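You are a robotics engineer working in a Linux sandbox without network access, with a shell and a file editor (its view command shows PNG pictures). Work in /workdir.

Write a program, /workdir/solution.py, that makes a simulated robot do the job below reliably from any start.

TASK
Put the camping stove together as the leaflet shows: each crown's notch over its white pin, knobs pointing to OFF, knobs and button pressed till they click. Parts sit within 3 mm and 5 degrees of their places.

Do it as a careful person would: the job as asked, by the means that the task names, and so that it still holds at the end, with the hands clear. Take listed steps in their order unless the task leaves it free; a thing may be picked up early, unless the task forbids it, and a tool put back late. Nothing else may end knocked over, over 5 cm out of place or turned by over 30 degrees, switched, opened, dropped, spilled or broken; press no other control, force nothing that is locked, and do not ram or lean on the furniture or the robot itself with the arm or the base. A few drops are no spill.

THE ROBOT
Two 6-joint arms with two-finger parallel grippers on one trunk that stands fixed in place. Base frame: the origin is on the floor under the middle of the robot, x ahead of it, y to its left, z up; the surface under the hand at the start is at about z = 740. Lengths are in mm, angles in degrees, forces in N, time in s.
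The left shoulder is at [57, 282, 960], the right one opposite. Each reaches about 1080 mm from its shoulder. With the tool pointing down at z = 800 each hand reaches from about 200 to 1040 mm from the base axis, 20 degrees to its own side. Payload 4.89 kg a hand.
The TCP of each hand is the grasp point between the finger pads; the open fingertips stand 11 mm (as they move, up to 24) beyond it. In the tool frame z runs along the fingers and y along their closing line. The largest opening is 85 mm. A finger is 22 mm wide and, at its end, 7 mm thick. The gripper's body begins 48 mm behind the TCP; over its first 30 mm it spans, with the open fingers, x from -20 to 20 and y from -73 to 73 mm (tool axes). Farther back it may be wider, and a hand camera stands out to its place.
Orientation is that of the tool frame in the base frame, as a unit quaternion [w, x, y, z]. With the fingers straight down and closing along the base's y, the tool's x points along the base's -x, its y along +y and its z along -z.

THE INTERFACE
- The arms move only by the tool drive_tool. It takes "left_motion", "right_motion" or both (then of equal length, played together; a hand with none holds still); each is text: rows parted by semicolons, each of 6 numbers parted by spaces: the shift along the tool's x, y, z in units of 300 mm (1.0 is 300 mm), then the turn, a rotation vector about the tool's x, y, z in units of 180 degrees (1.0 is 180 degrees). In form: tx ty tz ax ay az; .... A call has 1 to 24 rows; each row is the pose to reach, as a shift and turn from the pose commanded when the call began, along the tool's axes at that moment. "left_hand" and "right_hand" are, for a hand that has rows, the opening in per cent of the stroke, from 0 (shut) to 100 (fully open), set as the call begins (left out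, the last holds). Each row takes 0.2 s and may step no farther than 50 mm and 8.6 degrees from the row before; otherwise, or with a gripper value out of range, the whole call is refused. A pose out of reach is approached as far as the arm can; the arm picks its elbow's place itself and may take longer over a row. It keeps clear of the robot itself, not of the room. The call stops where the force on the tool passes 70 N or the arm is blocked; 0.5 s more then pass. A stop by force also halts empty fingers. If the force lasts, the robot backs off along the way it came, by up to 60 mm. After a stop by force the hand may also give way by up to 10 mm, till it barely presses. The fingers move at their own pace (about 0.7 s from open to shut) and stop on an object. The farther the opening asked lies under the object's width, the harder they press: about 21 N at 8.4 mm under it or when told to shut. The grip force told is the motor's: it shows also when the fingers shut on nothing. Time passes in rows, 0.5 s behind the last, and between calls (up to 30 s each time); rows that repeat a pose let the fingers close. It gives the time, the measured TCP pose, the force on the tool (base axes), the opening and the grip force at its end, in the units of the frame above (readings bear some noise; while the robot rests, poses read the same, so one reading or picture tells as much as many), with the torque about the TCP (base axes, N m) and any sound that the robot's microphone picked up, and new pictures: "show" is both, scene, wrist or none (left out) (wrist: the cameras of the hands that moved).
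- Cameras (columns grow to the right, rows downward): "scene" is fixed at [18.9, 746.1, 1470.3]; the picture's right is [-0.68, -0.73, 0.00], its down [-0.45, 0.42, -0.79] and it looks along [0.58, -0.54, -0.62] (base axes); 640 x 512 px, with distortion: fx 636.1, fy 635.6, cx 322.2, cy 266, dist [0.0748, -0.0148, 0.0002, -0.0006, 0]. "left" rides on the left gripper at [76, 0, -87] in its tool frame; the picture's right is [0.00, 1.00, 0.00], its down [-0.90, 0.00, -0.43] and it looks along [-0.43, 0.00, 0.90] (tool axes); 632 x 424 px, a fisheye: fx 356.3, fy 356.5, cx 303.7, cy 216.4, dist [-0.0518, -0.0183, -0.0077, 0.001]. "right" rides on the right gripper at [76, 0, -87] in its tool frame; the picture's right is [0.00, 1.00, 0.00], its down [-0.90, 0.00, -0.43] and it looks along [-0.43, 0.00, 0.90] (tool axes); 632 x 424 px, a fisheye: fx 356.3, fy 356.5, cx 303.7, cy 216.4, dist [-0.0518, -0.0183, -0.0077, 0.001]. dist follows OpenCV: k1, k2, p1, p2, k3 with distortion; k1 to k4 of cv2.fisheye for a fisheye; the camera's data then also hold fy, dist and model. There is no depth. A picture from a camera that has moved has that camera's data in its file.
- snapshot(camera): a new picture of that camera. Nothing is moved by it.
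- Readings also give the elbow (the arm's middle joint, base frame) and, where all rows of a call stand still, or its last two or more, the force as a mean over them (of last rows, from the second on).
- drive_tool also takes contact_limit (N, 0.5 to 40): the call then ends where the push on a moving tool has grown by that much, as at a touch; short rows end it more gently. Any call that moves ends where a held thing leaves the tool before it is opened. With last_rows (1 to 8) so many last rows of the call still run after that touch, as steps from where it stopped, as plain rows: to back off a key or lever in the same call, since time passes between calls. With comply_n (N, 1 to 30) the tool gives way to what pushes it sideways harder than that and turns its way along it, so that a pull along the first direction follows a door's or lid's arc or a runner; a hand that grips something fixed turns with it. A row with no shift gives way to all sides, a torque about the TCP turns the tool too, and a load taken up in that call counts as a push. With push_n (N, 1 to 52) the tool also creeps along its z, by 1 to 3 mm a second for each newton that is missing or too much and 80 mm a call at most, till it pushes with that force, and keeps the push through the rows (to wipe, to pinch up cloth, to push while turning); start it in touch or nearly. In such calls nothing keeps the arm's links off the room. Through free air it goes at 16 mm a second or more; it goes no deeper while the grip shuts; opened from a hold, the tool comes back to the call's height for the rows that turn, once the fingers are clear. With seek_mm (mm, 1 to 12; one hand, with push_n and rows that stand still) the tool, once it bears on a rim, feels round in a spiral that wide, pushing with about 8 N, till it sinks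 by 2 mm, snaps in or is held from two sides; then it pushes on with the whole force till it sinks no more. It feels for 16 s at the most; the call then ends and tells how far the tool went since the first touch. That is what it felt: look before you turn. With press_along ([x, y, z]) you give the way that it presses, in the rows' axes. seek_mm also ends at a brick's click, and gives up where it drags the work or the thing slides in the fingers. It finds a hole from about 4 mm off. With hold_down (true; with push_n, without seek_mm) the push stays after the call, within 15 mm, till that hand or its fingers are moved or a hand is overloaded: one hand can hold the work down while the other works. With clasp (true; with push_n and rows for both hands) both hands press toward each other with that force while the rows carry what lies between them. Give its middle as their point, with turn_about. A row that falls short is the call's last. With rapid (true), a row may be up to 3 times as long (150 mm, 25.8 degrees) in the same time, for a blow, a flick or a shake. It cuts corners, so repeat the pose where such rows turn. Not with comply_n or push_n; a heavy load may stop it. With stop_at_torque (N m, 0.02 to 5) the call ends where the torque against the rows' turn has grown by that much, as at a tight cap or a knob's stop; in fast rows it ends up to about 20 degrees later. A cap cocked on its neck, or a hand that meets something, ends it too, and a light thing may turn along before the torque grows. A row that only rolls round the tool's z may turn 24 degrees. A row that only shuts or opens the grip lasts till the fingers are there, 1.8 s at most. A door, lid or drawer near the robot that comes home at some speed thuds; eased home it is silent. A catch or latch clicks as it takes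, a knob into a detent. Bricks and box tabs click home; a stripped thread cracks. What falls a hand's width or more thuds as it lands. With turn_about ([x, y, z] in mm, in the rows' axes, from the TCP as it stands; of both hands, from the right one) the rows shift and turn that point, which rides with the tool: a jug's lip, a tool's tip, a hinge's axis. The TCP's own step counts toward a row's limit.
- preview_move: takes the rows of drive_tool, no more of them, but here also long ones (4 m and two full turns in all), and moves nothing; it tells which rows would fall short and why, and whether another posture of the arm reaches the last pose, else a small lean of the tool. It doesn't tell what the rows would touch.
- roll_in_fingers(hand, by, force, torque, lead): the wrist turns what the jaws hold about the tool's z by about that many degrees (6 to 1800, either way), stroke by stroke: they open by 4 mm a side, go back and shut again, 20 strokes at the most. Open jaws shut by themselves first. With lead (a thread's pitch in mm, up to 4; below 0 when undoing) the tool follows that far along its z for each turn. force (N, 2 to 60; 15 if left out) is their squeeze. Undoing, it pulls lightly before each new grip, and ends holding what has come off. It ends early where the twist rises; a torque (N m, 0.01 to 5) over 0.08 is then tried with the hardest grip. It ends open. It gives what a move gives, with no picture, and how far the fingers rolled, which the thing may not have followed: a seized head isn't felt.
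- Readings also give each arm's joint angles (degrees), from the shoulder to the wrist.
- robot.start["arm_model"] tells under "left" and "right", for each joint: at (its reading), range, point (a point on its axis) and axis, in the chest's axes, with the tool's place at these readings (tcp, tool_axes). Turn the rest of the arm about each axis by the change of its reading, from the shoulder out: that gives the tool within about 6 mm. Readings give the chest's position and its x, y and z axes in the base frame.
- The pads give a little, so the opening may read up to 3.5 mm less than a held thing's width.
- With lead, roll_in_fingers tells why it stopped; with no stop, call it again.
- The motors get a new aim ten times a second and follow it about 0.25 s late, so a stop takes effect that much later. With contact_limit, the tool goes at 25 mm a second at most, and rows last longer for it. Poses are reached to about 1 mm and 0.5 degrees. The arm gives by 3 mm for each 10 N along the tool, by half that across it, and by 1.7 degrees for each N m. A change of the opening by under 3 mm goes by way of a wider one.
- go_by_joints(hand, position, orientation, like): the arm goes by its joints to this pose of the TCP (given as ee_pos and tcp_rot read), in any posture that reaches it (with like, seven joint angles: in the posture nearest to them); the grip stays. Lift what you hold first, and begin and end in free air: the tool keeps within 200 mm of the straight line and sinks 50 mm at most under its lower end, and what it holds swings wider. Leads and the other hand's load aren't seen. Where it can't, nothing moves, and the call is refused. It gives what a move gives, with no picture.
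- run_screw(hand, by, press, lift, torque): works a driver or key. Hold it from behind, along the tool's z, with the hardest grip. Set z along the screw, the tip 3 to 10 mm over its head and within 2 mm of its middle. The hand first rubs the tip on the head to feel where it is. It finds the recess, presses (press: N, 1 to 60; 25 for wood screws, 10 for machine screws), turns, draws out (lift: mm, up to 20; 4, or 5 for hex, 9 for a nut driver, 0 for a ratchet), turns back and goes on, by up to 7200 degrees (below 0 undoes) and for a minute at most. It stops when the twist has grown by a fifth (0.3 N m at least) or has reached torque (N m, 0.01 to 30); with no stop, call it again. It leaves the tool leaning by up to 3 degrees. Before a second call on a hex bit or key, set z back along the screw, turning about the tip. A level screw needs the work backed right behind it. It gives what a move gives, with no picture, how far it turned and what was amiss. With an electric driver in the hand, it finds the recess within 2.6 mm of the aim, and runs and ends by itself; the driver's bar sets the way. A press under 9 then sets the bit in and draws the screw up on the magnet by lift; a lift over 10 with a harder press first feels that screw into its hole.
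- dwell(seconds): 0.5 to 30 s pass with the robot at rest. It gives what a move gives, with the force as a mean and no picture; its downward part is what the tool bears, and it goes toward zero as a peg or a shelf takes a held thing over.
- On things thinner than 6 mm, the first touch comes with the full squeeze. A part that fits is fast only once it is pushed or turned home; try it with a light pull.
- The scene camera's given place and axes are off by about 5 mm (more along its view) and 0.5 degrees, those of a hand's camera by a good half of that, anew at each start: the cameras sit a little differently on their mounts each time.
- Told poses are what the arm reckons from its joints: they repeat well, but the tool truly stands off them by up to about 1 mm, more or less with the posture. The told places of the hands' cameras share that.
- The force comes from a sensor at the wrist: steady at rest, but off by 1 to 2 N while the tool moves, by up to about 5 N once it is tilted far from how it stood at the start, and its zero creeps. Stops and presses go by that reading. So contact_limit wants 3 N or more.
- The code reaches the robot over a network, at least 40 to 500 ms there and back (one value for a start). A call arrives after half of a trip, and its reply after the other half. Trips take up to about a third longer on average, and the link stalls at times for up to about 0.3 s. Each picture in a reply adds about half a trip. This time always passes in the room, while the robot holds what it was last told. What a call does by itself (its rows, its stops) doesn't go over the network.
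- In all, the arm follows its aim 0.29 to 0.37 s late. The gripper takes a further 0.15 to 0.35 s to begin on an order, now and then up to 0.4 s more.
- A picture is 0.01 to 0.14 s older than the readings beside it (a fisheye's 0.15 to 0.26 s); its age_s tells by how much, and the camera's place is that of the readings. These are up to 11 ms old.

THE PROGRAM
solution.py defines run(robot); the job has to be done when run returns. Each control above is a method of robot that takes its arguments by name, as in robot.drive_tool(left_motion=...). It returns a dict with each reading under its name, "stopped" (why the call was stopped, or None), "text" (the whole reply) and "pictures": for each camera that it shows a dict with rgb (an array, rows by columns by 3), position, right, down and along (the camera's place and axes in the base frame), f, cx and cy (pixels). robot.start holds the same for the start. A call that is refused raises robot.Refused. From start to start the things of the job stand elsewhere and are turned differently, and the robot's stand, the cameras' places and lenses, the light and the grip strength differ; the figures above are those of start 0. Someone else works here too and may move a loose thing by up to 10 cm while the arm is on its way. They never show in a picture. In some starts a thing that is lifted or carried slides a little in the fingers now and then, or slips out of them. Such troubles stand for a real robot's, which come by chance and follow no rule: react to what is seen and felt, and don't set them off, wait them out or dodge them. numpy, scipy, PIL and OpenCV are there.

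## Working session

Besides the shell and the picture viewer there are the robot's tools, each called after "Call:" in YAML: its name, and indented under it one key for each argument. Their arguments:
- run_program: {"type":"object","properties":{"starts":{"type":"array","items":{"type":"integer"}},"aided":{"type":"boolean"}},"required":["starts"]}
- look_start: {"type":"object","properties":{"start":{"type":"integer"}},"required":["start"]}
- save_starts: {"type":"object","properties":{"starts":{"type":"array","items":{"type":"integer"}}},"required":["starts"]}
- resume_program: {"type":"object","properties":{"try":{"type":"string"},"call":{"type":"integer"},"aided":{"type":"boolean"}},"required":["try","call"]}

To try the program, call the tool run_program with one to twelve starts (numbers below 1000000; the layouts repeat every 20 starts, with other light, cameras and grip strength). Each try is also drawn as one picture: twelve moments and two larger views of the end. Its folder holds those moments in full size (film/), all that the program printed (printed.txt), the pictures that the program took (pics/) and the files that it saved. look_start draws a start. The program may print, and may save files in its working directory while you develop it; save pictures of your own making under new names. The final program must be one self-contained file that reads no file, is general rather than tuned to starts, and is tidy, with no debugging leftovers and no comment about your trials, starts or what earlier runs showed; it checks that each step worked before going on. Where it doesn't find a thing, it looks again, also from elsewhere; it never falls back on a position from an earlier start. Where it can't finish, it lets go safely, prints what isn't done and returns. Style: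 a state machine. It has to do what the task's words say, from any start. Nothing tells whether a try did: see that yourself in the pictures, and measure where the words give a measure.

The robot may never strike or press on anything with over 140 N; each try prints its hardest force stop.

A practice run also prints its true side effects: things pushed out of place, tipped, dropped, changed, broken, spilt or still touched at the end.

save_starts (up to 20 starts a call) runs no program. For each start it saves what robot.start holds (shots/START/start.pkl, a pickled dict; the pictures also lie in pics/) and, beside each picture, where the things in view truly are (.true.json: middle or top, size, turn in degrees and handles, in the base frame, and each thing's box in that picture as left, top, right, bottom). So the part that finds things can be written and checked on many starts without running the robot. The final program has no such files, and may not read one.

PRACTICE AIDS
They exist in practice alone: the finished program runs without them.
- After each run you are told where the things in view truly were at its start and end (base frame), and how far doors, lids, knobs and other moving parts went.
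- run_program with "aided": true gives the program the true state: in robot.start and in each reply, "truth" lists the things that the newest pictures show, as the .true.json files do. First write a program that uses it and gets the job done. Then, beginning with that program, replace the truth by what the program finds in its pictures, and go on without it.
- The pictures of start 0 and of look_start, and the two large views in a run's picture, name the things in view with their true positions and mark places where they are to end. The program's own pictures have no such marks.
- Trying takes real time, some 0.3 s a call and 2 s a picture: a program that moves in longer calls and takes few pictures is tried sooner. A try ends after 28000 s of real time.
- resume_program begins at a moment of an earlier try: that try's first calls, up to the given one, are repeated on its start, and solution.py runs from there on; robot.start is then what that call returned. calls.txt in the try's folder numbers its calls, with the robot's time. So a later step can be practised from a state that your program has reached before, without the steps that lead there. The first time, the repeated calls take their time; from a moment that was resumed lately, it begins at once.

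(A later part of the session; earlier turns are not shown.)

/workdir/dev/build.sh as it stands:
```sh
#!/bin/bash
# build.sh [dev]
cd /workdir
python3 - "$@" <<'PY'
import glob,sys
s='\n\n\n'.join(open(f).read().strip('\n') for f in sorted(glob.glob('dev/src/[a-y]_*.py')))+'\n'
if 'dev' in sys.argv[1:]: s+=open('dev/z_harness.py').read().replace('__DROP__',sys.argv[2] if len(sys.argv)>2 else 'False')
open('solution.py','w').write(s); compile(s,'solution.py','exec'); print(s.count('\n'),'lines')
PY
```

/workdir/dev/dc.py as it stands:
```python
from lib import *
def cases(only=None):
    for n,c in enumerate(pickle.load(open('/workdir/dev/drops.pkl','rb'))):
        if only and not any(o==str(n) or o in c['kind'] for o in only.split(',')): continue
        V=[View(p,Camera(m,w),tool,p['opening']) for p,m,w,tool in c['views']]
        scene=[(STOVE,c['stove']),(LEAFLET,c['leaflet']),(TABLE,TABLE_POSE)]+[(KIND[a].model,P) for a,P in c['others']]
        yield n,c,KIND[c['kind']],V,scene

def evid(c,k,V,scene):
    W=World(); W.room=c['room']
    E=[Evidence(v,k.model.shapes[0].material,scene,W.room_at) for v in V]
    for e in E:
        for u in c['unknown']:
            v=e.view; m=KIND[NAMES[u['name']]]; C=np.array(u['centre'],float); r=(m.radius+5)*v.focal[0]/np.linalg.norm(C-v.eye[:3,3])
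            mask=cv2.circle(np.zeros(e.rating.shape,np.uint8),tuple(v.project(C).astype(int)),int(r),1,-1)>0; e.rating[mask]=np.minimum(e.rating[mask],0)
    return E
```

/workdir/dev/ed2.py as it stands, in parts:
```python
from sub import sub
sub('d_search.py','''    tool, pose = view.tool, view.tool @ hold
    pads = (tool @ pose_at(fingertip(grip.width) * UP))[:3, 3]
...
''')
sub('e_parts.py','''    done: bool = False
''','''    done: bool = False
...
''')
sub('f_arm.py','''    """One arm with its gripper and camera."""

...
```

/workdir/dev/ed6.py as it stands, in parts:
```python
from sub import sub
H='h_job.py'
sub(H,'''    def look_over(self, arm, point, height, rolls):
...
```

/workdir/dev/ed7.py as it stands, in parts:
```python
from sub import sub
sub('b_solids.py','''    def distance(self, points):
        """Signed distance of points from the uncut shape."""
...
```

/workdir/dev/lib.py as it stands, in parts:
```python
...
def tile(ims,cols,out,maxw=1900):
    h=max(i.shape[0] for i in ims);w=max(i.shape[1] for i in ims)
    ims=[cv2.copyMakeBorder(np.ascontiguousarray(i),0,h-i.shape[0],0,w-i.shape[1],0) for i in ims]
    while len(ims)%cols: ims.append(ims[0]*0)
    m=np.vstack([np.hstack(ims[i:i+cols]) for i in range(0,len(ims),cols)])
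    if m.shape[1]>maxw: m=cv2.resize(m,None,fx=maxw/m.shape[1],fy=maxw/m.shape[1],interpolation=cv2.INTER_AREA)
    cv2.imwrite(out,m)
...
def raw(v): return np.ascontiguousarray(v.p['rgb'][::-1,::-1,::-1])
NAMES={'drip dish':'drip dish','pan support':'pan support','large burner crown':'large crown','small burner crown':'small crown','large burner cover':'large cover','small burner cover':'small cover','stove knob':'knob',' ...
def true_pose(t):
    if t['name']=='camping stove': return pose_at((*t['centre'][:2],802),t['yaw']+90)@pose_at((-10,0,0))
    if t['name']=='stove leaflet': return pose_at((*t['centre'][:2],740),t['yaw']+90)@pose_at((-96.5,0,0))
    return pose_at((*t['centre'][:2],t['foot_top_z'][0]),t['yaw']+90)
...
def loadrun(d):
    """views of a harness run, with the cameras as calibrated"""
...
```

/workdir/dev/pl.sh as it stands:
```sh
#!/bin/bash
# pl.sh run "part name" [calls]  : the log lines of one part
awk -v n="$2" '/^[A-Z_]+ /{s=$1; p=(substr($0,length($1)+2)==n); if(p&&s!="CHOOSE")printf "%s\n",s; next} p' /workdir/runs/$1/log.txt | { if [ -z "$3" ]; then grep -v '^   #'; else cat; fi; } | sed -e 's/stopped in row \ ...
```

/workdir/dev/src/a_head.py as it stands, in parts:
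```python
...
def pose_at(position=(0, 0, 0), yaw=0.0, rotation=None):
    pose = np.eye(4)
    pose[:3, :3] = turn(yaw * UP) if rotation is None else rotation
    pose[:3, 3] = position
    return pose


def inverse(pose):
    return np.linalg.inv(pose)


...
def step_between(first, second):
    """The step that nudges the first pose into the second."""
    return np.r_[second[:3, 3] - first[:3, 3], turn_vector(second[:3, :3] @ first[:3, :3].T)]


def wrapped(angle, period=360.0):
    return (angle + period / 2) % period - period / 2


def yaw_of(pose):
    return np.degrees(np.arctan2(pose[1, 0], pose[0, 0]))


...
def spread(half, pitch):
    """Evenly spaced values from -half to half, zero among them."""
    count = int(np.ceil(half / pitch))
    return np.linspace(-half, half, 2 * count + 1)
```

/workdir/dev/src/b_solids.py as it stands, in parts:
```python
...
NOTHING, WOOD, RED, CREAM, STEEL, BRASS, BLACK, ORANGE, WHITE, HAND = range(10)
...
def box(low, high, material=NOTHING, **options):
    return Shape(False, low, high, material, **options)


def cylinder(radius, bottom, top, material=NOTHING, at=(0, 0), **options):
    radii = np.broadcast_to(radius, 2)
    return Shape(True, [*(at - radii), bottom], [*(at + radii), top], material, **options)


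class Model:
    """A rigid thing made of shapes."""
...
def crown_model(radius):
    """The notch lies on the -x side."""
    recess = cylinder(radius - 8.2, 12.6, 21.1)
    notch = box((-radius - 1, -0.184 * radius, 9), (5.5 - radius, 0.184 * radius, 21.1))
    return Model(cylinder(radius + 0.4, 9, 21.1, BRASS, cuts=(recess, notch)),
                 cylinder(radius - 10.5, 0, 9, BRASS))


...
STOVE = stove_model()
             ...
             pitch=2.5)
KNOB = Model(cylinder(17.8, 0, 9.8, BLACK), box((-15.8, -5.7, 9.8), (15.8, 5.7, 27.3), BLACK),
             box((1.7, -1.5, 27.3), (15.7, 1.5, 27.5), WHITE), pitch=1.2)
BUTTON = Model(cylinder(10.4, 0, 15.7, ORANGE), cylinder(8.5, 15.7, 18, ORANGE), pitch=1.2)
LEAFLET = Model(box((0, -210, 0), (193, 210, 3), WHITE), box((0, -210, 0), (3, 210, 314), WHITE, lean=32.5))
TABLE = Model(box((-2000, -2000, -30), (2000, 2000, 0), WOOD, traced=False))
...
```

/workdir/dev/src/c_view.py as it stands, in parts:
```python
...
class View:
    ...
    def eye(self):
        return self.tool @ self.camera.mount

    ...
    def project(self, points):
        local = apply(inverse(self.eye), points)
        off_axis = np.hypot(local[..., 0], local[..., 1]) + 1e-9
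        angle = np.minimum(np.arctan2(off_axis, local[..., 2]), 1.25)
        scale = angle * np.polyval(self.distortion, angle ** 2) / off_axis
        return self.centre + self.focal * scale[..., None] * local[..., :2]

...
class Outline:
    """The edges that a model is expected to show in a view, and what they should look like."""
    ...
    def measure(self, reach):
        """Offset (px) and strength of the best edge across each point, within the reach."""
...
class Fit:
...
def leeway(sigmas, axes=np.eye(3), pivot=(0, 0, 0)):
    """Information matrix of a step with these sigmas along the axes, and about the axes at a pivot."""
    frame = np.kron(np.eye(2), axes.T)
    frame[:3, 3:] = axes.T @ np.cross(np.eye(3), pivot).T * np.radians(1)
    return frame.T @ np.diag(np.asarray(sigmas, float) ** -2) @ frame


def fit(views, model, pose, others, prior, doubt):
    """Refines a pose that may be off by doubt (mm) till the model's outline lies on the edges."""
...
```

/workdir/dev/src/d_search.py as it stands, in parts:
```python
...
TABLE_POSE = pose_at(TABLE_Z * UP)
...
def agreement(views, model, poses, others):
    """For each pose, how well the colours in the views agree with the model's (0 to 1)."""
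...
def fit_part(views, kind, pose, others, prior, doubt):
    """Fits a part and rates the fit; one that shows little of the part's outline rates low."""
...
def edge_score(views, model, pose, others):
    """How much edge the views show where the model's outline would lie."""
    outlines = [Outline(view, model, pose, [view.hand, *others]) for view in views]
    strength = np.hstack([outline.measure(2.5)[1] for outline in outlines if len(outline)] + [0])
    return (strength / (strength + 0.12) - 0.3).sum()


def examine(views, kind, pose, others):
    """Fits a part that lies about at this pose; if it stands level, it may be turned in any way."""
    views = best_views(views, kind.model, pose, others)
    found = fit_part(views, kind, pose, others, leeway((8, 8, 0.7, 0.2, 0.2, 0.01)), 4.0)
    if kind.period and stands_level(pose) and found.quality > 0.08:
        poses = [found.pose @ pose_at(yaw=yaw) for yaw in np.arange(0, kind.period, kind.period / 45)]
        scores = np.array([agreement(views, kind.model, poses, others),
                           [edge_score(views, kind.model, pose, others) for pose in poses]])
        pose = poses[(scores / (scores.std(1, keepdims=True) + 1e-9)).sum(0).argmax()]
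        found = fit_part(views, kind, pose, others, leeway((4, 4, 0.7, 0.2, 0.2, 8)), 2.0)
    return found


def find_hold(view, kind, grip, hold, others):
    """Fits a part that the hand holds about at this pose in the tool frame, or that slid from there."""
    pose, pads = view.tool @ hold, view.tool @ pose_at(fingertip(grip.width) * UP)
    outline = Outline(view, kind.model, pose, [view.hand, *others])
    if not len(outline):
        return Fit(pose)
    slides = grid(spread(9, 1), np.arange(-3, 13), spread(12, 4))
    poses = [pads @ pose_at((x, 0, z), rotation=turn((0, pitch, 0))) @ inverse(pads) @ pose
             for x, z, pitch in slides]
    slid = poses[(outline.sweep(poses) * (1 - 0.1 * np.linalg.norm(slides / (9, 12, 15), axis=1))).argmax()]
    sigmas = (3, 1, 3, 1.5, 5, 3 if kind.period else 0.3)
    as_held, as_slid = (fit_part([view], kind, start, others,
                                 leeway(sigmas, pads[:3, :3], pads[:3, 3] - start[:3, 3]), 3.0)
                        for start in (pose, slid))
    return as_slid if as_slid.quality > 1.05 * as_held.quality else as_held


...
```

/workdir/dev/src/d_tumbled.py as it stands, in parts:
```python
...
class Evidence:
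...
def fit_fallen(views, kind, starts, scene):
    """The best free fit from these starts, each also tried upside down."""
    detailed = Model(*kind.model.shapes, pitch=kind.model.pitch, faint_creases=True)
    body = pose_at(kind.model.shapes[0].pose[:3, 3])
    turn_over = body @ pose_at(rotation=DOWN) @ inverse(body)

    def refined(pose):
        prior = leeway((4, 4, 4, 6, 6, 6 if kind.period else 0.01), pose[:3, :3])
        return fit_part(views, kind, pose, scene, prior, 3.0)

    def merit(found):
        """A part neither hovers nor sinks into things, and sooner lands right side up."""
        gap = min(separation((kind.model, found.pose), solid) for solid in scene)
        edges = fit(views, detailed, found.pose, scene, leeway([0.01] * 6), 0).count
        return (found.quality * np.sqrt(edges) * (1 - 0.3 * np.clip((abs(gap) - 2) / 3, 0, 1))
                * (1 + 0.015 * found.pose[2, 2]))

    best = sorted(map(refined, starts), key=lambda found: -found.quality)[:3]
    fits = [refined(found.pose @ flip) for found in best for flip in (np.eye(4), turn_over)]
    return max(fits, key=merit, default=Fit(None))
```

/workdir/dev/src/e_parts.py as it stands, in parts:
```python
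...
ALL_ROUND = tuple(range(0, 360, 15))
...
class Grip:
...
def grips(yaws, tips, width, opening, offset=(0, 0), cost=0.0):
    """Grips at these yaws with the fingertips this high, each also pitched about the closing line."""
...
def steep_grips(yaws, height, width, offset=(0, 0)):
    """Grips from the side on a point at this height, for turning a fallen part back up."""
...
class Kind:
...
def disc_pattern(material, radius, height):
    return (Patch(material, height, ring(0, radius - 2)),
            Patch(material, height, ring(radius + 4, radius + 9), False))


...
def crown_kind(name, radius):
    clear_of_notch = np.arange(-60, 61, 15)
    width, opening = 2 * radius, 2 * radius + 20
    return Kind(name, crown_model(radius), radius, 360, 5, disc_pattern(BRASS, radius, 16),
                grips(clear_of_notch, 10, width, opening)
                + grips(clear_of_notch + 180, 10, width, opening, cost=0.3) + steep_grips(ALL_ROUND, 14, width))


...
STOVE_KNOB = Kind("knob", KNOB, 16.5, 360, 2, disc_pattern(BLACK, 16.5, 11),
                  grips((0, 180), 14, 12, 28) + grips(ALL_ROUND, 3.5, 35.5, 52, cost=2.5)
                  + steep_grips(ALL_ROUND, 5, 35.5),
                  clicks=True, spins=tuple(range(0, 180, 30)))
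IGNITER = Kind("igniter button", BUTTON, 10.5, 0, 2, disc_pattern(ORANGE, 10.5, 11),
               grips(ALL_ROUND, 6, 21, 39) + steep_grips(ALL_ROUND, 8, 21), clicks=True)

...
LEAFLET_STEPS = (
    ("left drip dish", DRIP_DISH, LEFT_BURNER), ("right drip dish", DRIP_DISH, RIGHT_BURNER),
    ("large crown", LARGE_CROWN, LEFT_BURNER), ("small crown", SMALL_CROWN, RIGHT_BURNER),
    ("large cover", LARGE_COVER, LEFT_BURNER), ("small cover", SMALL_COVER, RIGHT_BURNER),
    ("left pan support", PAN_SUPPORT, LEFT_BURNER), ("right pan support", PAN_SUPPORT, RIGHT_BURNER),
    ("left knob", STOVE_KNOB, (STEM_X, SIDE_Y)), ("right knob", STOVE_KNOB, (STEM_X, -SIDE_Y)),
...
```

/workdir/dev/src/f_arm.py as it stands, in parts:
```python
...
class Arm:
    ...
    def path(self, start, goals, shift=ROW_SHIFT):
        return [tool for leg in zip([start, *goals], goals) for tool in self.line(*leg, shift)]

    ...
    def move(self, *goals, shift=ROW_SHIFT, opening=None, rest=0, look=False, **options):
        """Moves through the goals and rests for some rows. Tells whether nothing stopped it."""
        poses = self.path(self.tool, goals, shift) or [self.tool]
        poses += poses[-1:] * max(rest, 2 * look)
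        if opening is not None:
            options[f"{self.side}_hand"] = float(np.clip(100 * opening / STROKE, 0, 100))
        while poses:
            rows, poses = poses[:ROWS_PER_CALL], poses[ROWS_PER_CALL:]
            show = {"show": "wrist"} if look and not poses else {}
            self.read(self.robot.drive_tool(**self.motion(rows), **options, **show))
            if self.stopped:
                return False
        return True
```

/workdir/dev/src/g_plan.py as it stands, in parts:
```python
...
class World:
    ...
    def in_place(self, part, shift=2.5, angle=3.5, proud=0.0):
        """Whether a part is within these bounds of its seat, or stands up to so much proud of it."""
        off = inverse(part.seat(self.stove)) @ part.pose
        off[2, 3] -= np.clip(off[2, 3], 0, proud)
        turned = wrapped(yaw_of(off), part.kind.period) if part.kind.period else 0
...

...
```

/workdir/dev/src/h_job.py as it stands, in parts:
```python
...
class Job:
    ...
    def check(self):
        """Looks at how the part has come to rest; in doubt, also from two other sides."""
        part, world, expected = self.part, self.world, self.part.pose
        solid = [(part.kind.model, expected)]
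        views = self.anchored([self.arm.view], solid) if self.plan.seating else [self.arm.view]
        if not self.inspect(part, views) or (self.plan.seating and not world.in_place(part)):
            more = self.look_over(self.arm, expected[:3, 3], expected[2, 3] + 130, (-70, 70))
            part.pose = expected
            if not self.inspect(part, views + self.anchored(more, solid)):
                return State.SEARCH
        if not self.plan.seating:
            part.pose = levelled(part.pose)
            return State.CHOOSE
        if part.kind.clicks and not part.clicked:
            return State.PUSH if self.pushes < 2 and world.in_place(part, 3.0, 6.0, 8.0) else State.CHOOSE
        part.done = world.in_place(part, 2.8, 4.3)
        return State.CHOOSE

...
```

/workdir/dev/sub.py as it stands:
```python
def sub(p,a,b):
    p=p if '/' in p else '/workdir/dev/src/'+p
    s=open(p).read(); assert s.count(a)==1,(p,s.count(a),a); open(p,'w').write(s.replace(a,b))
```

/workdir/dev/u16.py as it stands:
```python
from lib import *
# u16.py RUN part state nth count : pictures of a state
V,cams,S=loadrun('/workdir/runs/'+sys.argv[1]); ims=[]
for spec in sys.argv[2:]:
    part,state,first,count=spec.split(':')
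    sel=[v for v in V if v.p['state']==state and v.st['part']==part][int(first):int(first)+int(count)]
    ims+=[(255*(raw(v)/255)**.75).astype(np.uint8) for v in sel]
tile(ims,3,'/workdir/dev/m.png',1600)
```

```bash
cd /workdir; bash dev/build.sh; cd dev; bash pl.sh 021_start15 "left pan support" | cut -c1-170 | head -40; bash pl.sh 021_start16 "igniter button" | grep -v stove_in | cut -c1-170 | head -24
```

```text
1952 lines
APPROACH  examine pan support [556. 445. 740.3] sup 0.77 q 0.70 n 284 err[ 0. -0. 0.3] yaw -0.4 tilt 0.2/0
GRASP CARRY  DROPPED at [34.9 95.3 59.5]
 LOST
SEARCH STUDY  study 4 sup 0.53 q 0.42 n 583 at [ 19.2 129. 2.4] tilt 163 TRUE (array([ 4.7, -11.6, -39.5]), 17)
 cpu 37
SEARCH STUDY  study 4 sup 0.52 q 0.42 n 573 at [ 19.2 129.3 2.6] tilt 163 TRUE (array([ 4.8, -11.3, -39.3]), 17)
 cpu 37
SEARCH  cpu 7
STUDY  study 4 sup 0.51 q 0.41 n 548 at [ 19.2 128.9 2.9] tilt 163 TRUE (array([ 4.7, -11.6, -39.1]), 17)
 cpu 35
SEARCH STUDY  study 4 sup 0.22 q 0.10 n 223 at [ 16.7 131. -7.1] tilt 174 TRUE (array([ 2.3, -9.5, -49.1]), 17)
 study nothing
 cpu 56
SEARCH  examine pan support [ 527.1 -365.1 739.9] sup 0.95 q 0.87 n 1170 
 examine igniter button [ 863.9 -298.9 739.3] sup 0.96 q 0.88 n 173 
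 examine knob [ 802.2 -252.8 740.2] sup 0.96 q 0.87 n 491 
 cpu 20
STUDY  examine pan support [ 527.9 -365.4 740.2] sup 0.87 q 0.82 n 1182 
 study 4 sup 0.87 q 0.82 n 1587 at [-130.8 -382.6 -37.4] tilt 0 TRUE (array([-0.1, 0.5, -0.2]), 0)
 cpu 27
 plan right pitch 0 w 4.8 seating True cost 0.3 lean 0 slant 0 [ 527.9 -365.5 740.2]
APPROACH  examine pan support [ 527.7 -365.6 740.3] sup 0.86 q 0.80 n 329 err[-0.3 0.4 0.3] yaw -0.5 tilt 0.1/0
GRASP CARRY  LOST
SEARCH  examine pan support [ 486.1 -318.3 740.1] sup 0.89 q 0.83 n 1208 
 cpu 4
STUDY  examine pan support [ 486. -318.3 740.1] sup 0.86 q 0.82 n 1211 
 study 4 sup 0.87 q 0.82 n 1624 at [-173.8 -336.6 -37.2] tilt 0 TRUE (array([ 0.2, -0.4, -0.1]), 0)
 cpu 27
 plan right pitch 0 w 4.8 seating True cost 0.3 lean 0 slant 0 [ 486.2 -318.3 740.4]
APPROACH  examine pan support [ 485.9 -318.1 740.1] sup 0.87 q 0.81 n 334 err[-0.1 -0.1 0.1] yaw -0.4 tilt 0.1/0
GRASP CARRY ALIGN  hold sup 0.86 q 0.75 n 149 slid [-0.1 0.1 0.3 -0. -0.7 0.1] err[ 0.1 -0.3 0.5] yaw 0.3 tilt 0.7/0
 stove_in sup 0.78 q 0.00 n 1197 [ 0.2 0.2 0.2 -0.1 -0.1 0.1] err[ 0. -0.1 0.3] yaw 0.5 tilt 0.1/0
 hold sup 0.88 q 0.77 n 159 slid [-0.2 0.2 0.4 0.1 -0.6 0.1] err[ 0.3 -0.6 1.2] yaw -0.3 tilt 0.4/1
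 stove_in sup 0.79 q 0.00 n 973 [ 0.6 0.2 0.4 -0.1 -0.1 0.1] err[ 0.3 -0.1 0.5] yaw 0.4 tilt 0.1/0
SEAT RELEASE  left 0.4 [ 0.1 -0.1 0.2]
CHECK  stove_in sup 0.82 q 0.00 n 1316 [ 0.2 0.5 0.4 -0.1 -0.1 0.1] err[-0. 0.2 0.5] yaw 0.4 tilt 0.2/0
 inspect left pan support 1 sup 0.90 q 0.78 n 294 [ 0.6 0.2 -0.4 0.3 -0.3 89.9] err[ 0.2 -0.8 -0.3] yaw 0.2 tilt 0.4/0

APPROACH  examine igniter button [ 800.7 -231.9 739.8] sup 0.89 q 0.85 n 56 err[-0.3 0.1 -0.2] yaw 0.0 tilt 0.0/0
GRASP CARRY  DROPPED at [ 29.7 -166.4 87.3]
 LOST
SEARCH  examine igniter button [ 578.7 -176.9 741.5] sup 0.97 q 0.85 n 212 
STUDY  examine igniter button [ 578.3 -176.5 741.9] sup 0.95 q 0.73 n 254 
 study 4 sup 0.97 q 0.78 n 339 at [ -44.2 -327. -50.8] tilt 1 TRUE (array([ 0.3, -0.4, 2.1]), 180)
 cpu 4
 plan right pitch 0 w 21 seating True cost 0.2 lean 1 slant 0 [ 578.2 -176.3 742.1]
APPROACH  examine igniter button [ 578.4 -176.1 742.4] sup 0.98 q 0.93 n 63 err[ 0.4 -0.1 2.4] yaw 0.0 tilt 0.0/180
GRASP CARRY ALIGN  hold sup 0.94 q 0.41 n 44 slid [ 1. 0.1 -1.1 -0. 0.2 -0. ] err[-0.4 -0. 2.8] yaw 0.0 tilt 0.5/179
 hold sup 1.00 q 0.38 n 47 slid [ 1.4 0.1 -1.4 -0. -0. -0. ] err[-0.4 -0.1 3.2] yaw 0.0 tilt 0.2/180
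SEAT PRESS  left 13.3 [ 1.5 0.9 15. ]
 MISS left 13.6 [1.3 0.2 6.2]
ALIGN  hold sup 0.98 q 0.39 n 45 slid [ 1. 0.1 -2.7 -0.1 1.2 0. ] err[-0.1 -0.7 5.2] yaw 0.0 tilt 1.7/174
 hold sup 0.98 q 0.39 n 45 slid [ 1. 0.2 -2.5 -0.1 1.2 0. ] err[-0.8 -0.4 4.2] yaw 0.0 tilt 0.5/175
SEAT PRESS  left 14.6 [-0.2 0.3 15.4]
 left 14.8 [0.6 0.2 7.9]
 MISS left 15.0 [-0.4 -0.1 2.6]
ALIGN  hold sup 1.00 q 0.41 n 46 slid [ 0.5 0.1 -2.5 -0.1 2.2 0. ] err[-0.3 -0.6 4.7] yaw 0.0 tilt 1.3/175
 hold sup 0.98 q 0.39 n 46 slid [ 0.5 0.1 -2.7 -0.2 2.5 0. ] err[-0.8 -0. 4.6] yaw 0.0 tilt 0.4/177
SEAT PRESS  left 14.7 [-0.2 0.3 15.4]
 left 14.9 [0.2 0.3 8. ]
 MISS left 14.9 [ 0.9 -0.3 4.1]
ALIGN  hold sup 0.98 q 0.40 n 47 slid [ 0.1 0. -2.4 -0.2 3.1 0. ] err[-0.5 -0.1 4.3] yaw 0.0 tilt 1.1/177
```

```bash
cd /workdir/dev; OMP_NUM_THREADS=1 python3 - <<'E'
from lib import *
V,cams,S=loadrun('/workdir/runs/021_start16')
ims=[]
for st,a,n in (('study',0,3),('approach',1,1),('carry',0,1)):
    for v in [v for v in V if v.p['state']==st and v.st['part']=='igniter button'][a:a+n]:
        t=[t for t in v.p['truth'] if t['name']=='igniter button'][0]
        u=v.project(np.array(t['centre'],float)).astype(int)
        c=cv2.getRectSubPix(np.ascontiguousarray(v.p['rgb'][...,::-1]),(110,110),tuple(map(float,u)))[::-1,::-1]
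        ims.append(cv2.resize(c,None,fx=3.5,fy=3.5,interpolation=cv2.INTER_CUBIC))
v=[v for v in V if v.p['state']=='approach' and v.st['part']=='igniter button'][0]
t=[t for t in v.p['truth'] if t['name']=='igniter button'][0]; print(t)
u=v.project(np.array(t['centre'],float)).astype(int)
ims.append(cv2.resize(cv2.getRectSubPix(np.ascontiguousarray(v.p['rgb'][...,::-1]),(110,110),tuple(map(float,u)))[::-1,::-1],None,fx=3.5,fy=3.5,interpolation=cv2.INTER_CUBIC))
tile(ims,3,'m.png')
E
```

```text
{'name': 'igniter button', 'centre': [801.0, -232.0, 749.0], 'size': [21.0, 21.0, 18.0], 'yaw': 155.0, 'tilt': 0, 'foot_top_z': [740.0, 758.0]}
```

View /workdir/dev/m.png

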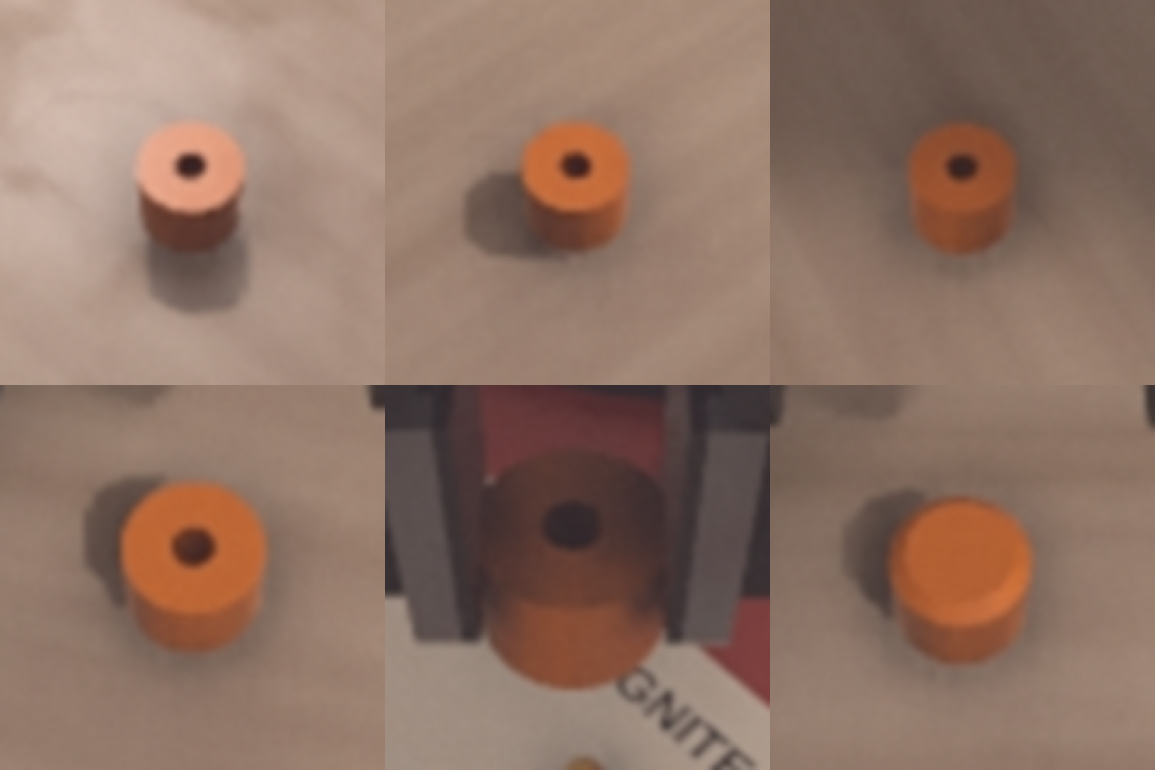

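```bash
cd /workdir/dev; cat u18.py; cat u13.py; OMP_NUM_THREADS=1 python3 u16.py 021_start15 "left pan support:study:0:4" "right knob:study:0:2"
```

```text
from sc import *
st=pickle.load(open(sorted(glob.glob('/workdir/shots/*/start.pkl'))[0],'rb'))
class R: start=st
arms=[Arm(R,s,print) for s in('left','right')]
for spec in sys.argv[1:]:
    run,name,nth=spec.split(':'); W,part,V,t=study_case(run,name,int(nth)); k=part.kind
    f=W.study(V,part,np.array(t['centre'])+(2,-2,3)); part.pose,part.doubtful,part.lifted=f.pose,f.quality<CONVINCING,True
    t0=time.time(); p=plan_part(W,arms,part,True,[]); print(spec,'q%.2f t%.0f/%d'%(f.quality,tilt_of(f.pose),t['tilt']),end=' ')
    if p is None: print('NO PLAN %.0fs'%(time.time()-t0),flush=True); continue
    a,b=part.pose@p.grip.tool,p.goal@p.grip.tool
    print(p.arm.side,'rough'*p.grip.rough,'pitch',p.grip.pitch,'w',p.grip.width,'lean %.0f>%.0f slant %.0f cost %.1f clr %.0f %.0fs'%(lean_of(a),lean_of(b),tilt_of(p.goal),p.cost,W.clearance(p.arm,a,p.grip.opening,W.solids(part)),time.time()-t0),flush=True)
from dc import *
for n,c,k,V,scene in cases(sys.argv[2] if len(sys.argv)>2 else None):
    if n%2!=int(sys.argv[1]): continue
    t0=time.time(); E=evid(c,k,V,scene); cl=clumps(E,k.model,around(pose_at(c['at']),300),1)
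    if not cl: continue
    W=World(); W.stove,W.leaflet,W.room=c['stove'],c['leaflet'],c['room']; W.parts=[Part('',KIND[a],(0,0),P) for a,P in c['others']]; W.evidence=lambda v,p:E
    f=W.study(V,Part('',k,(0,0)),cl[0]); t=c['t']; e=np.linalg.norm(apply(f.pose,k.model.middle)-t['centre'])
    ok=abs(tilt_of(f.pose)-t['tilt'])<5 and e<(4 if t['tilt'] in(0,180) else 12)
    print(n,k.name[-5:],'T%d t%.0f e%.0f q%.2f %.0fs'%(t['tilt'],tilt_of(f.pose),e,f.quality,time.time()-t0),'' if ok else 'BAD',end='| ',flush=True)
```

View /workdir/dev/m.png

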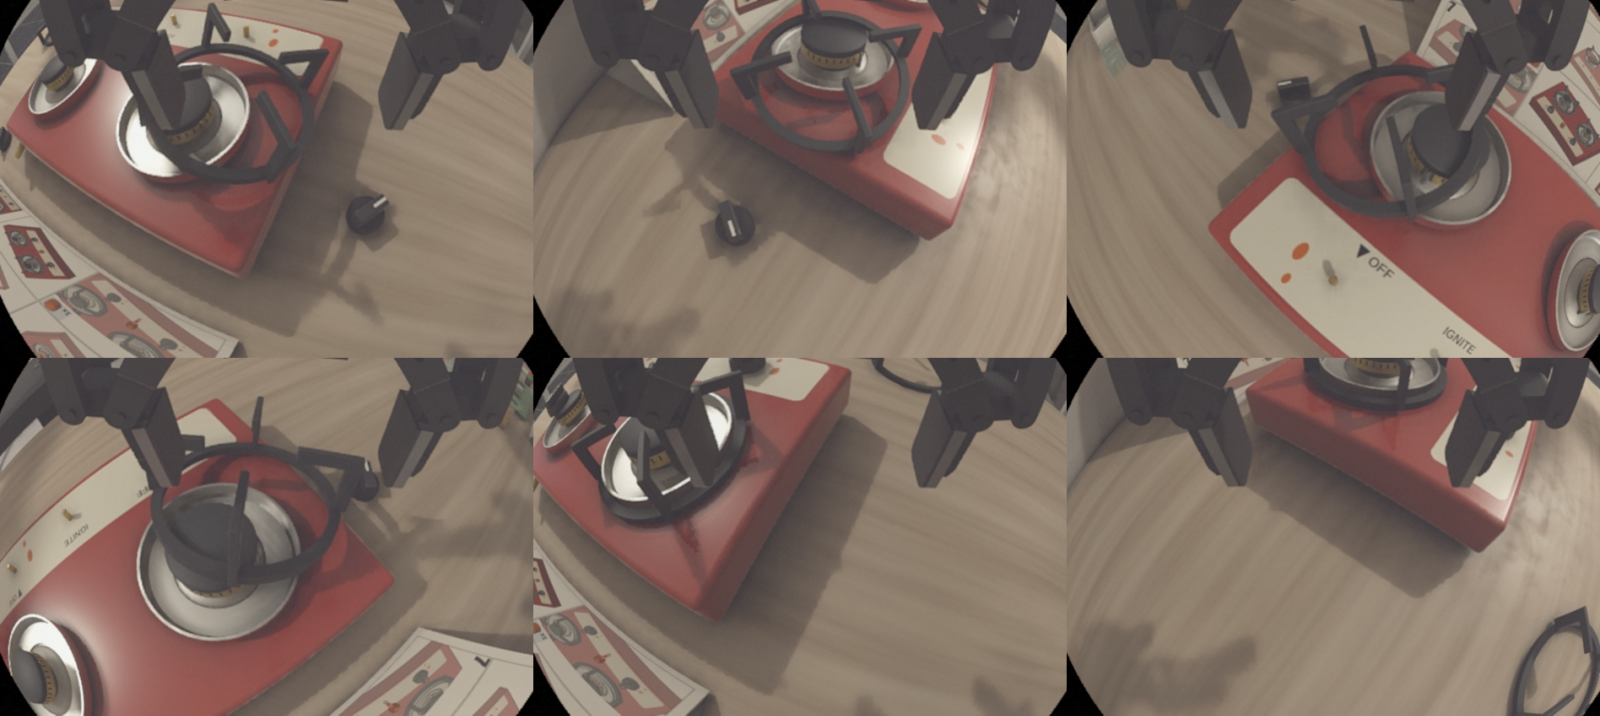

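```bash
cd /workdir/dev; python3 - <<'E'
from sub import sub
sub('b_solids.py','''BUTTON = Model(cylinder(10.4, 0, 15.7, ORANGE), cylinder(8.5, 15.7, 18, ORANGE), pitch=1.2)''',
'''BUTTON = Model(cylinder(10.4, 0, 15.7, ORANGE), cylinder(8.5, 15.7, 18, ORANGE),
               cylinder(3, -0.05, 0, BLACK), pitch=1.2)''')
sub('d_search.py','''def examine(views, kind, pose, others):''','''def best_spin(views, kind, pose, others, reach=180):
    """The pose, turned about the part's axis within the reach as the views speak for most."""
    if not kind.period:
        return pose
    reach = min(reach, kind.period / 2)
    poses = [pose @ pose_at(yaw=yaw) for yaw in spread(reach, max(2, reach / 22))]
    scores = np.array([agreement(views, kind.model, poses, others),
                       [edge_score(views, kind.model, pose, others) for pose in poses]])
    return poses[(scores / (scores.std(1, keepdims=True) + 1e-9)).sum(0).argmax()]


def examine(views, kind, pose, others):''')
sub('d_search.py','''        poses = [found.pose @ pose_at(yaw=yaw) for yaw in np.arange(0, kind.period, kind.period / 45)]
        scores = np.array([agreement(views, kind.model, poses, others),
                           [edge_score(views, kind.model, pose, others) for pose in poses]])
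        pose = poses[(scores / (scores.std(1, keepdims=True) + 1e-9)).sum(0).argmax()]
''','''        pose = best_spin(views, kind, found.pose, others)
''')
sub('d_search.py','''    as_held, as_slid = (fit_part([view], kind, start, others,
                                 leeway(sigmas, pads[:3, :3], pads[:3, 3] - start[:3, 3]), 3.0)
                        for start in (pose, slid))
    return as_slid if as_slid.quality > 1.05 * as_held.quality else as_held
''','''
    def improved(found, start, margin):
        prior = leeway(sigmas, pads[:3, :3], pads[:3, 3] - start[:3, 3])
        other = fit_part([view], kind, start, others, prior, 3.0)
        return other if other.quality > margin * found.quality else found

    found = improved(improved(Fit(pose), pose, 1), slid, 1.05)
    return improved(found, best_spin([view], kind, found.pose, others, 12), 1.02)
''')
sub('d_tumbled.py','''        return (found.quality * np.sqrt(edges) * (1 - 0.3 * np.clip((abs(gap) - 2) / 3, 0, 1))
                * (1 + 0.015 * found.pose[2, 2]))''','''        rests = np.interp(gap, (-15, -5, -2, 2, 5), (0.1, 0.7, 1, 1, 0.7))
        return found.quality * np.sqrt(edges) * rests * (1 + 0.015 * found.pose[2, 2])''')
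sub('d_tumbled.py','''    fits = [refined(found.pose @ flip) for found in best for flip in (np.eye(4), turn_over)]
''','''    poses = [found.pose @ flip for found in best for flip in (np.eye(4), turn_over)]
    fits = [refined(best_spin(views, kind, pose, scene)) for pose in poses] + best
''')
sub('e_parts.py','''    clear_of_notch = np.arange(-60, 61, 15)
    width, opening = 2 * radius, 2 * radius + 20
    return Kind(name, crown_model(radius), radius, 360, 5, disc_pattern(BRASS, radius, 16),
                grips(clear_of_notch, 10, width, opening)
                + grips(clear_of_notch + 180, 10, width, opening, cost=0.3) + steep_grips(ALL_ROUND, 14, width))
''','''    """A crown is best held with its notch towards the camera, and never by the notch."""
    options = steep_grips(ALL_ROUND, 14, 2 * radius)
    for yaw, side in itertools.product(range(-60, 61, 15), (0, 180)):
        options += grips([yaw + side], 10, 2 * radius, 2 * radius + 20, cost=(yaw / 90) ** 2 + side / 600)
    return Kind(name, crown_model(radius), radius, 360, 5, disc_pattern(BRASS, radius, 16), options)
''')
sub('f_arm.py','''            if self.stopped:
                return False
        return True''','''            if self.stopped:
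                return False
            poses[:1] = self.path(self.tool, poses[:1], shift)
        return True''')
sub('h_job.py','''        part.done = world.in_place(part, 2.8, 4.3)
''','''        part.done = world.in_place(part) or (part.tries > 3 and world.in_place(part, 2.9, 4.6))
''')
E
cat > w4.py <<'E'
from lib import *
# in-hand fits on recorded views
runs=sorted(glob.glob('/workdir/runs/017*')+glob.glob('/workdir/runs/021*'))[int(sys.argv[1])::2]
for d in runs:
    V,cams,S=loadrun(d); out=[]
    for v in V:
        part=v.st['part']
        if not part or v.p['state'] not in('carry','align') or v.p['opening']<2: continue
        k=PKIND[part]
        if not k.period: continue
        T=[t for t in v.p['truth'] if NAMES.get(t['name'])==k.name]
        if not T: continue
        t=min(T,key=lambda t:np.linalg.norm(t['centre']-v.tool[:3,3]))
        st=[s[2] for s in S if s[1]=='carry' and s[0]<v.p['call']][-1]
        if st['plan'][1] is None or t['tilt']>20: continue
        g=Grip(inverse(st['hold']),v.p['opening'],0,0,0)
        parts=[(PKIND[n].model,P) for (n,_,_),(P,dn) in zip(LEAFLET_STEPS,v.st['parts']) if P is not None and n!=part] if len(v.st['parts'])==11 else []
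        t0=time.time(); f=find_hold(v,k,g,st['hold'],parts+[(STOVE,v.st['stove']),(TABLE,TABLE_POSE)])
        out.append('%s%.1f'%(k.name.split()[-1][0],wrapped(yaw_of(f.pose)-t['yaw']-90,k.period)))
    print(d[-11:],' '.join(out),'%.1fs'%(time.time()-t0),flush=True); del V
E
export OMP_NUM_THREADS=1; python3 w4.py 0 > o1.txt 2>&1 & python3 w4.py 1 > o2.txt 2>&1; wait; cat o1.txt o2.txt
```

```text
017_start12 c-0.8 c-0.7 c0.6 c1.1 s0.6 s-0.2 s0.6 s0.0 k-0.6 k-0.7 k0.3 k0.3 0.4s
/017_start3 c-0.6 c0.2 c0.5 c0.5 s-0.5 s0.6 s-0.5 s-0.4 k-2.4 k-2.7 k-0.7 k-0.7 0.4s
/017_start5 c-0.1 c-0.4 c0.9 c0.7 s-0.3 s-0.2 s-0.1 s-0.0 k-0.0 k-0.0 k-0.6 k-0.4 0.4s
021_start14 c-0.2 c0.3 c0.3 c0.6 s0.4 s-0.1 s0.4 s-0.1 k-3.1 k-4.3 k-0.8 k-0.7 k-0.6 k0.4 k0.2 0.4s
021_start16 c-1.4 c-0.4 c1.9 c-0.1 s-0.1 s0.4 s0.2 s-0.3 k0.4 k-0.3 0.4s
017_start17 c0.2 c0.4 c-0.1 c0.1 s0.1 s-0.2 s0.5 s0.7 k0.4 k0.6 k-0.5 k-0.0 0.4s
017_start43 c0.6 c-0.4 c-0.6 c0.7 s-0.4 s-0.2 s-0.3 s-0.4 k-0.8 k-0.2 k-2.7 k-3.4 0.4s
/017_start9 c0.4 c-0.5 c-0.6 c0.1 s-0.1 s-0.1 s-0.2 s-0.1 k0.1 k0.3 k-1.1 k-0.4 0.4s
021_start15 c1.3 c3.1 c1.4 c-0.1 c0.3 c0.0 s0.3 s-0.3 k-0.0 k0.4 0.4s
021_start18 c0.5 c0.7 c-0.5 c0.2 c-1.4 s0.0 s-0.1 s-0.3 s0.2 k-0.3 k0.3 k-0.2 k-0.1 0.4s
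```

```bash
cd /workdir/dev; export OMP_NUM_THREADS=1; cat sc.py; timeout 500 python3 u18.py "021_start15:left pan support:0" "021_start16:igniter button:0" "021_start18:igniter button:0" "021_start14:igniter button:0" "021_start15:igniter button:0"
```

```text
from lib import *
def study_case(run,part,nth=0,cache={}):
    """world, part and views of the nth group of study views"""
    d='/workdir/runs/'+run
    if d not in cache:
        cache.clear(); V,_,S=loadrun(d); W=World(); s0=[s[2] for s in S if s[1]=='choose'][0]; W.stove,W.leaflet=s0['stove'],s0['leaflet']
        for p,(P,_) in zip(W.parts,s0['parts']): p.pose=P
        W.map_room([v for v in V if v.p['state'] in('','survey','calibrate')]); cache[d]=V,W.room
        for v in V:
            for c in('rgb','log','slopes','likeness'): v.__dict__.pop(c,None)
    V,room=cache[d]; sel=[v for v in V if v.p['state']=='study' and v.st['part']==part][4*nth:4*nth+4]; st=sel[0].st
    W=World(); W.stove,W.leaflet,W.room=st['stove'],st['leaflet'],room; T=truths(sel)
    k=PKIND[part]; aim=np.mean([v.tool[:3,3] for v in sel],0); t=min([u for u in T if NAMES.get(u['name'])==k.name],key=lambda u:np.linalg.norm((u['centre']-aim)[:2]))
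    W.parts=[Part('',KIND[NAMES[u['name']]],(0,0),true_pose(u)) for u in T if u['name'] in NAMES and u['tilt']<5 and u is not t]
    me=Part(part,k,[pl for n,_,pl in LEAFLET_STEPS if n==part][0]); W.parts.append(me)
    return W,me,sel,t
def crop(v,im,C,r,size=260):
    u=v.project(C); r=int(r*v.focal[0]/np.linalg.norm(C-v.eye[:3,3]))
    return np.ascontiguousarray(cv2.resize(cv2.getRectSubPix(np.ascontiguousarray(im),(2*r,2*r),tuple(map(float,u))),(size,size),interpolation=cv2.INTER_CUBIC)[::-1,::-1])
021_start15:left pan support:0 q0.71 t17/17 right  pitch 0 w 4.8 lean 17>0 slant 0 cost 0.2 clr 31 0s
021_start16:igniter button:0 q0.76 t179/180 right rough pitch 0 w 21.0 lean 0>0 slant 179 cost 20.1 clr 40 1s
021_start18:igniter button:0 q0.78 t88/88 right  pitch -26 w 21 lean 62>26 slant 0 cost 7.3 clr 2 6s
021_start14:igniter button:0 q0.75 t2/0 left  pitch 0 w 21 lean 2>0 slant 0 cost 1.6 clr 7 1s
021_start15:igniter button:0 q0.82 t1/0 right  pitch 0 w 21 lean 1>0 slant 0 cost 0.3 clr 40 0s
```

```bash
cd /workdir/dev; export OMP_NUM_THREADS=1; python3 - <<'E'
from sub import sub
sub('e_parts.py','''               grips(ALL_ROUND, 6, 21, 39) + steep_grips(ALL_ROUND, 8, 21), clicks=True)''','''               grips(ALL_ROUND, 6, 21, 39) + steep_grips(ALL_ROUND, 5, 21) + steep_grips(ALL_ROUND, 9, 21),
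               clicks=True)''')
E
timeout 200 python3 u18.py "021_start16:igniter button:0" "021_start18:igniter button:0" > o1.txt 2>&1 &
cat > w5.py <<'E'
from lib import *
import dataclasses
def km(p):
    r,hb,L,W,H,x0,x1,w,zs,c,h=p
    return Model(cylinder(r,0,hb,BLACK),box((-L,-W,hb),(L,W,H-h),BLACK),box((c-L,c-W,H-h),(L-c,W-c,H),BLACK),box((x0,-w,H),(x1,w,H+zs),WHITE),pitch=1.2)
D=[]
for d in ['017_start3','017_start43','021_start14','017_start9','017_start12']:
    V,cams,S=loadrun('/workdir/runs/'+d)
    for v in V:
        part=v.st['part']
        if not part or 'knob' not in part or v.p['state'] not in('approach','carry','align','release'): continue
        T=[t for t in v.p['truth'] if t['name']=='stove knob']
        if not T: continue
        t=min(T,key=lambda t:np.linalg.norm(t['centre']-v.tool[:3,3]))
        if t['tilt']>6 or np.linalg.norm(t['centre']-v.tool[:3,3])>120: continue
        held=v.p['state'] in('carry','align')
        if held:
            if v.p['state']=='align' and v.p['opening']<20: continue
            pose=v.tool@[s[2]['hold'] for s in S if s[1]=='carry' and s[0]<v.p['call']][-1]
            pr=leeway((1,1,.5,.5,.5,1))
        else: pose=true_pose(t); pr=leeway((2,2,.5,.1,.1,1))
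        v.p=dict(state=v.p['state'],op=v.p['opening'],held=held)
        D.append((v,pose,pr,[(STOVE,v.st['stove']),(TABLE,TABLE_POSE)],t))
    del V
print(len(D))
def cost(p):
    m=km(p); c=0
    for v,pose,pr,oth,t in D:
        f=fit([v],m,pose,oth,pr,1.5); o=Outline(v,m,f.pose,[v.hand]+oth)
        off,st=o.measure(1.5); w=np.clip((st-.03)/.12,0,1)
        s=step_between(pose,f.pose)
        c+=((w*np.minimum(off**2,1)).sum()/w.sum()+0.01*s@pr@s)*(2 if v.p['held'] else 1)
    return c/len(D)
def show(p):
    k=dataclasses.replace(STOVE_KNOB,model=km(p))
    for v,pose,pr,oth,t in D:
        if v.p['held']:
            g=Grip(inverse(pose)@v.tool,v.p['op'],0,0,0); f=find_hold(v,k,g,inverse(g.tool),oth)
            print('%.0f:%.1f(q%.2f)'%(v.p['op'],wrapped(yaw_of(f.pose)-t['yaw']-90),f.quality),end=' ')
    print(flush=True)
p=np.array([17.8,9.8,16,6,27.3,1.7,15.7,1.5,.2,1.5,1.5]); best=cost(p); print(best); show(p)
dirs=list(np.eye(11))+[np.array([0,0,0,0,1,1,1,0,0,0,0.]),np.array([0,0,0,0,1,-1,-1,0,0,0,0.]),np.array([0,0,0,0,-1,0,0,0,1,0,0.])]
for step in (.5,.25):
    for d in dirs:
        for sg in (1,-1):
            moved=False
            while True:
                q=p+sg*step*d
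                if q[8]<.05 or q[9]<.1 or q[10]<.1: break
                c=cost(q)
                if c<best-3e-4: p,best,moved=q,c,True
                else: break
            if moved: break
    print(step,p,best,flush=True); show(p)
E
timeout 560 python3 w5.py; cat o1.txt
```

```text
40
0.286593771959252
36:0.1(q0.90) 36:-0.1(q0.93) 12:-1.0(q0.91) 12:-0.9(q0.78) 36:-0.4(q0.93) 36:-0.6(q0.92) 34:-4.4(q0.64) 34:-4.1(q0.70) 34:-2.8(q0.77) 12:-0.6(q0.89) 12:0.4(q0.78) 12:0.4(q0.88) 12:-1.1(q0.87) 12:-0.6(q0.86) 12:0.4(q0.82) 
0.5 [17.8 10.3 15.   6.  27.3  1.7 15.7  1.5  0.2  2.   1.5] 0.23660181431601682
36:-0.5(q0.90) 36:-0.7(q0.91) 12:-0.8(q0.85) 12:-0.4(q0.85) 36:-0.7(q0.92) 36:-0.9(q0.90) 34:-13.7(q0.44) 34:-14.8(q0.45) 34:-9.1(q0.49) 12:-0.8(q0.79) 12:0.3(q0.83) 12:0.2(q0.86) 12:-0.8(q0.83) 12:-0.8(q0.85) 12:0.3(q0.82) 
0.25 [17.8  10.05 15.    6.   27.3   1.95 15.7   1.5   0.2   2.    1.75] 0.23058980865141257
36:0.3(q0.88) 36:0.3(q0.91) 12:-0.8(q0.84) 12:-0.3(q0.84) 36:0.2(q0.91) 36:0.1(q0.88) 34:-14.0(q0.47) 34:-12.4(q0.46) 34:-9.7(q0.48) 12:-0.7(q0.84) 12:0.1(q0.80) 12:0.2(q0.86) 12:-1.1(q0.80) 12:-0.8(q0.84) 12:0.4(q0.84) 
021_start16:igniter button:0 q0.76 t179/180 right  pitch 115 w 21 lean 65>45 slant 70 cost 12.3 clr 40 2s
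021_start18:igniter button:0 q0.78 t88/88 right  pitch -70 w 21 lean 20>45 slant 25 cost 7.3 clr 2 10s
```

```bash
cd /workdir/dev; export OMP_NUM_THREADS=1; python3 - <<'E'
from sub import sub
sub('b_solids.py','''KNOB = Model(cylinder(17.8, 0, 9.8, BLACK), box((-15.8, -5.7, 9.8), (15.8, 5.7, 27.3), BLACK),
             box((1.7, -1.5, 27.3), (15.7, 1.5, 27.5), WHITE), pitch=1.2)''','''KNOB = Model(cylinder(17.8, 0, 9.8, BLACK), box((-16, -6, 9.8), (16, 6, 25.8), BLACK),
             box((-14.5, -4.5, 25.8), (14.5, 4.5, 27.3), BLACK),
             box((1.7, -1.5, 27.3), (15.7, 1.5, 27.5), WHITE), pitch=1.2)''')
E
bash pl.sh 021_start14 "left knob" c | grep -v "stove_in\|hand': 100" | cut -c1-160 | sed -n '16,40p'
python3 - <<'E'
from lib import *
V,cams,S=loadrun('/workdir/runs/021_start14')
sel=[v for v in V if v.st['part']=='left knob' and v.p['state'] in('approach','carry','align')][1:5]
tile([cv2.resize((255*(raw(v)/255)**.7).astype(np.uint8)[20:280,190:450],None,fx=1.6,fy=1.6) for v in sel],4,'m.png')
E
```

```text
 examine knob [734.5 21.6 740. ] sup 0.39 q 0.30 n 190 
 study 4 sup 0.75 q 0.62 n 403 at [104. 208.9 -48.4] tilt 0 TRUE (array([-0.1, 0. , 0.4]), 0)
 cpu 20
 plan left pitch -18 w 35.5 seating True cost 5.9 lean 18 slant 0 [729.9 19.9 739.6]
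APPROACH  #233 t876 l rows 23 {'left_hand': 61, 'show': 'wrist'} [736.7 17.8 827.5] F [ 0.1 0.1 -0.8] op 52.2 
 examine knob [730. 19.8 739.6] sup 0.77 q 0.70 n 104 err[ 0. -0.2 -0.4] yaw 0.2 tilt 0.0/0
GRASP  #234 t878 l rows 1 [736.9 17.8 813.5] F [ 0.1 0.1 -0.7] op 52.2 
 #235 t881 l rows 14 {'contact_limit': 5.0} [737. 17.9 766.6] F [ 0.4 -0.4 -0.5] op 52.2 
 #236 t884 l rows 5 {'left_hand': 0.0} [737. 17.9 766.7] F [ 0.3 -0.4 -0.6] op 35.5 
CARRY  #237 t885 l rows 4 [736.9 18. 826.9] F [ 0.4 -0.2 -1.3] op 35.5 
 #238 t889 l rows 17 {'show': 'wrist'} [645.2 227.1 892.3] F [ 0.1 0.5 -0.6] op 33.7 
ALIGN  hold sup 0.52 q 0.48 n 74 slid [-6.2 -0.4 -2.4 -0.4 1.4 -5.1] err[ 0.4 0.2 -0.2] yaw -11.8 tilt 2.6/1
 #239 t893 l rows 6 {'show': 'wrist'} [641.9 223.4 857.5] F [ 0. 0.7 -0.2] op 33.7 
 hold sup 0.61 q 0.57 n 86 slid [-5.7 0.3 -2.7 1.1 0.6 -8.8] err[1.1 0.6 1.3] yaw -8.1 tilt 0.9/3
 #240 t896 l rows 4 {'show': 'wrist'} [642.2 223.4 856.6] F [ 0.2 0.3 -0.2] op 33.7 
 hold sup 0.89 q 0.84 n 117 slid [ -4.3 1.8 -3.3 4.6 -0.9 -13.8] err[0.9 0.1 1.3] yaw -1.4 tilt 2.1/3
 PUT BACK
CARRY  #241 t900 l rows 17 [731.8 18.7 825.4] F [ 0.7 -0.6 -0.9] op 33.3 
SET_DOWN  #242 t902 l rows 24 {'contact_limit': 5.0} [731.9 18.8 822.4] F [1. 0. 0.1] op 33.3 ['touch@4
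 #243 t903 l rows 3 [731.8 18.7 822.5] F [ 0.9 -0.3 -0.1] op 33.3 
RELEASE  left 56.6 [0.2 0.2 0.8]
 #244 t904 l rows 2 [731.8 18.7 822.5] F [ 0.9 -0.4 -0.1] op 33.3 
 #245 t907 l rows 5 {'left_hand': 58} [731.7 18.7 822.5] F [ 0.5 -0.3 -0.5] op 50.3 
 #246 t909 l rows 7 {'show': 'wrist'} [731.8 19. 882.4] F [ 0.2 -0.4 -0.7] op 50.3 
CHECK  inspect left knob 1 sup 0.88 q 0.75 n 134 [ 92.8 -203.7 -64.1 -0.7 -0.2 -84.1] err[-0.1 0.2 -0. ] yaw 1.6 tilt 0.5/0
```

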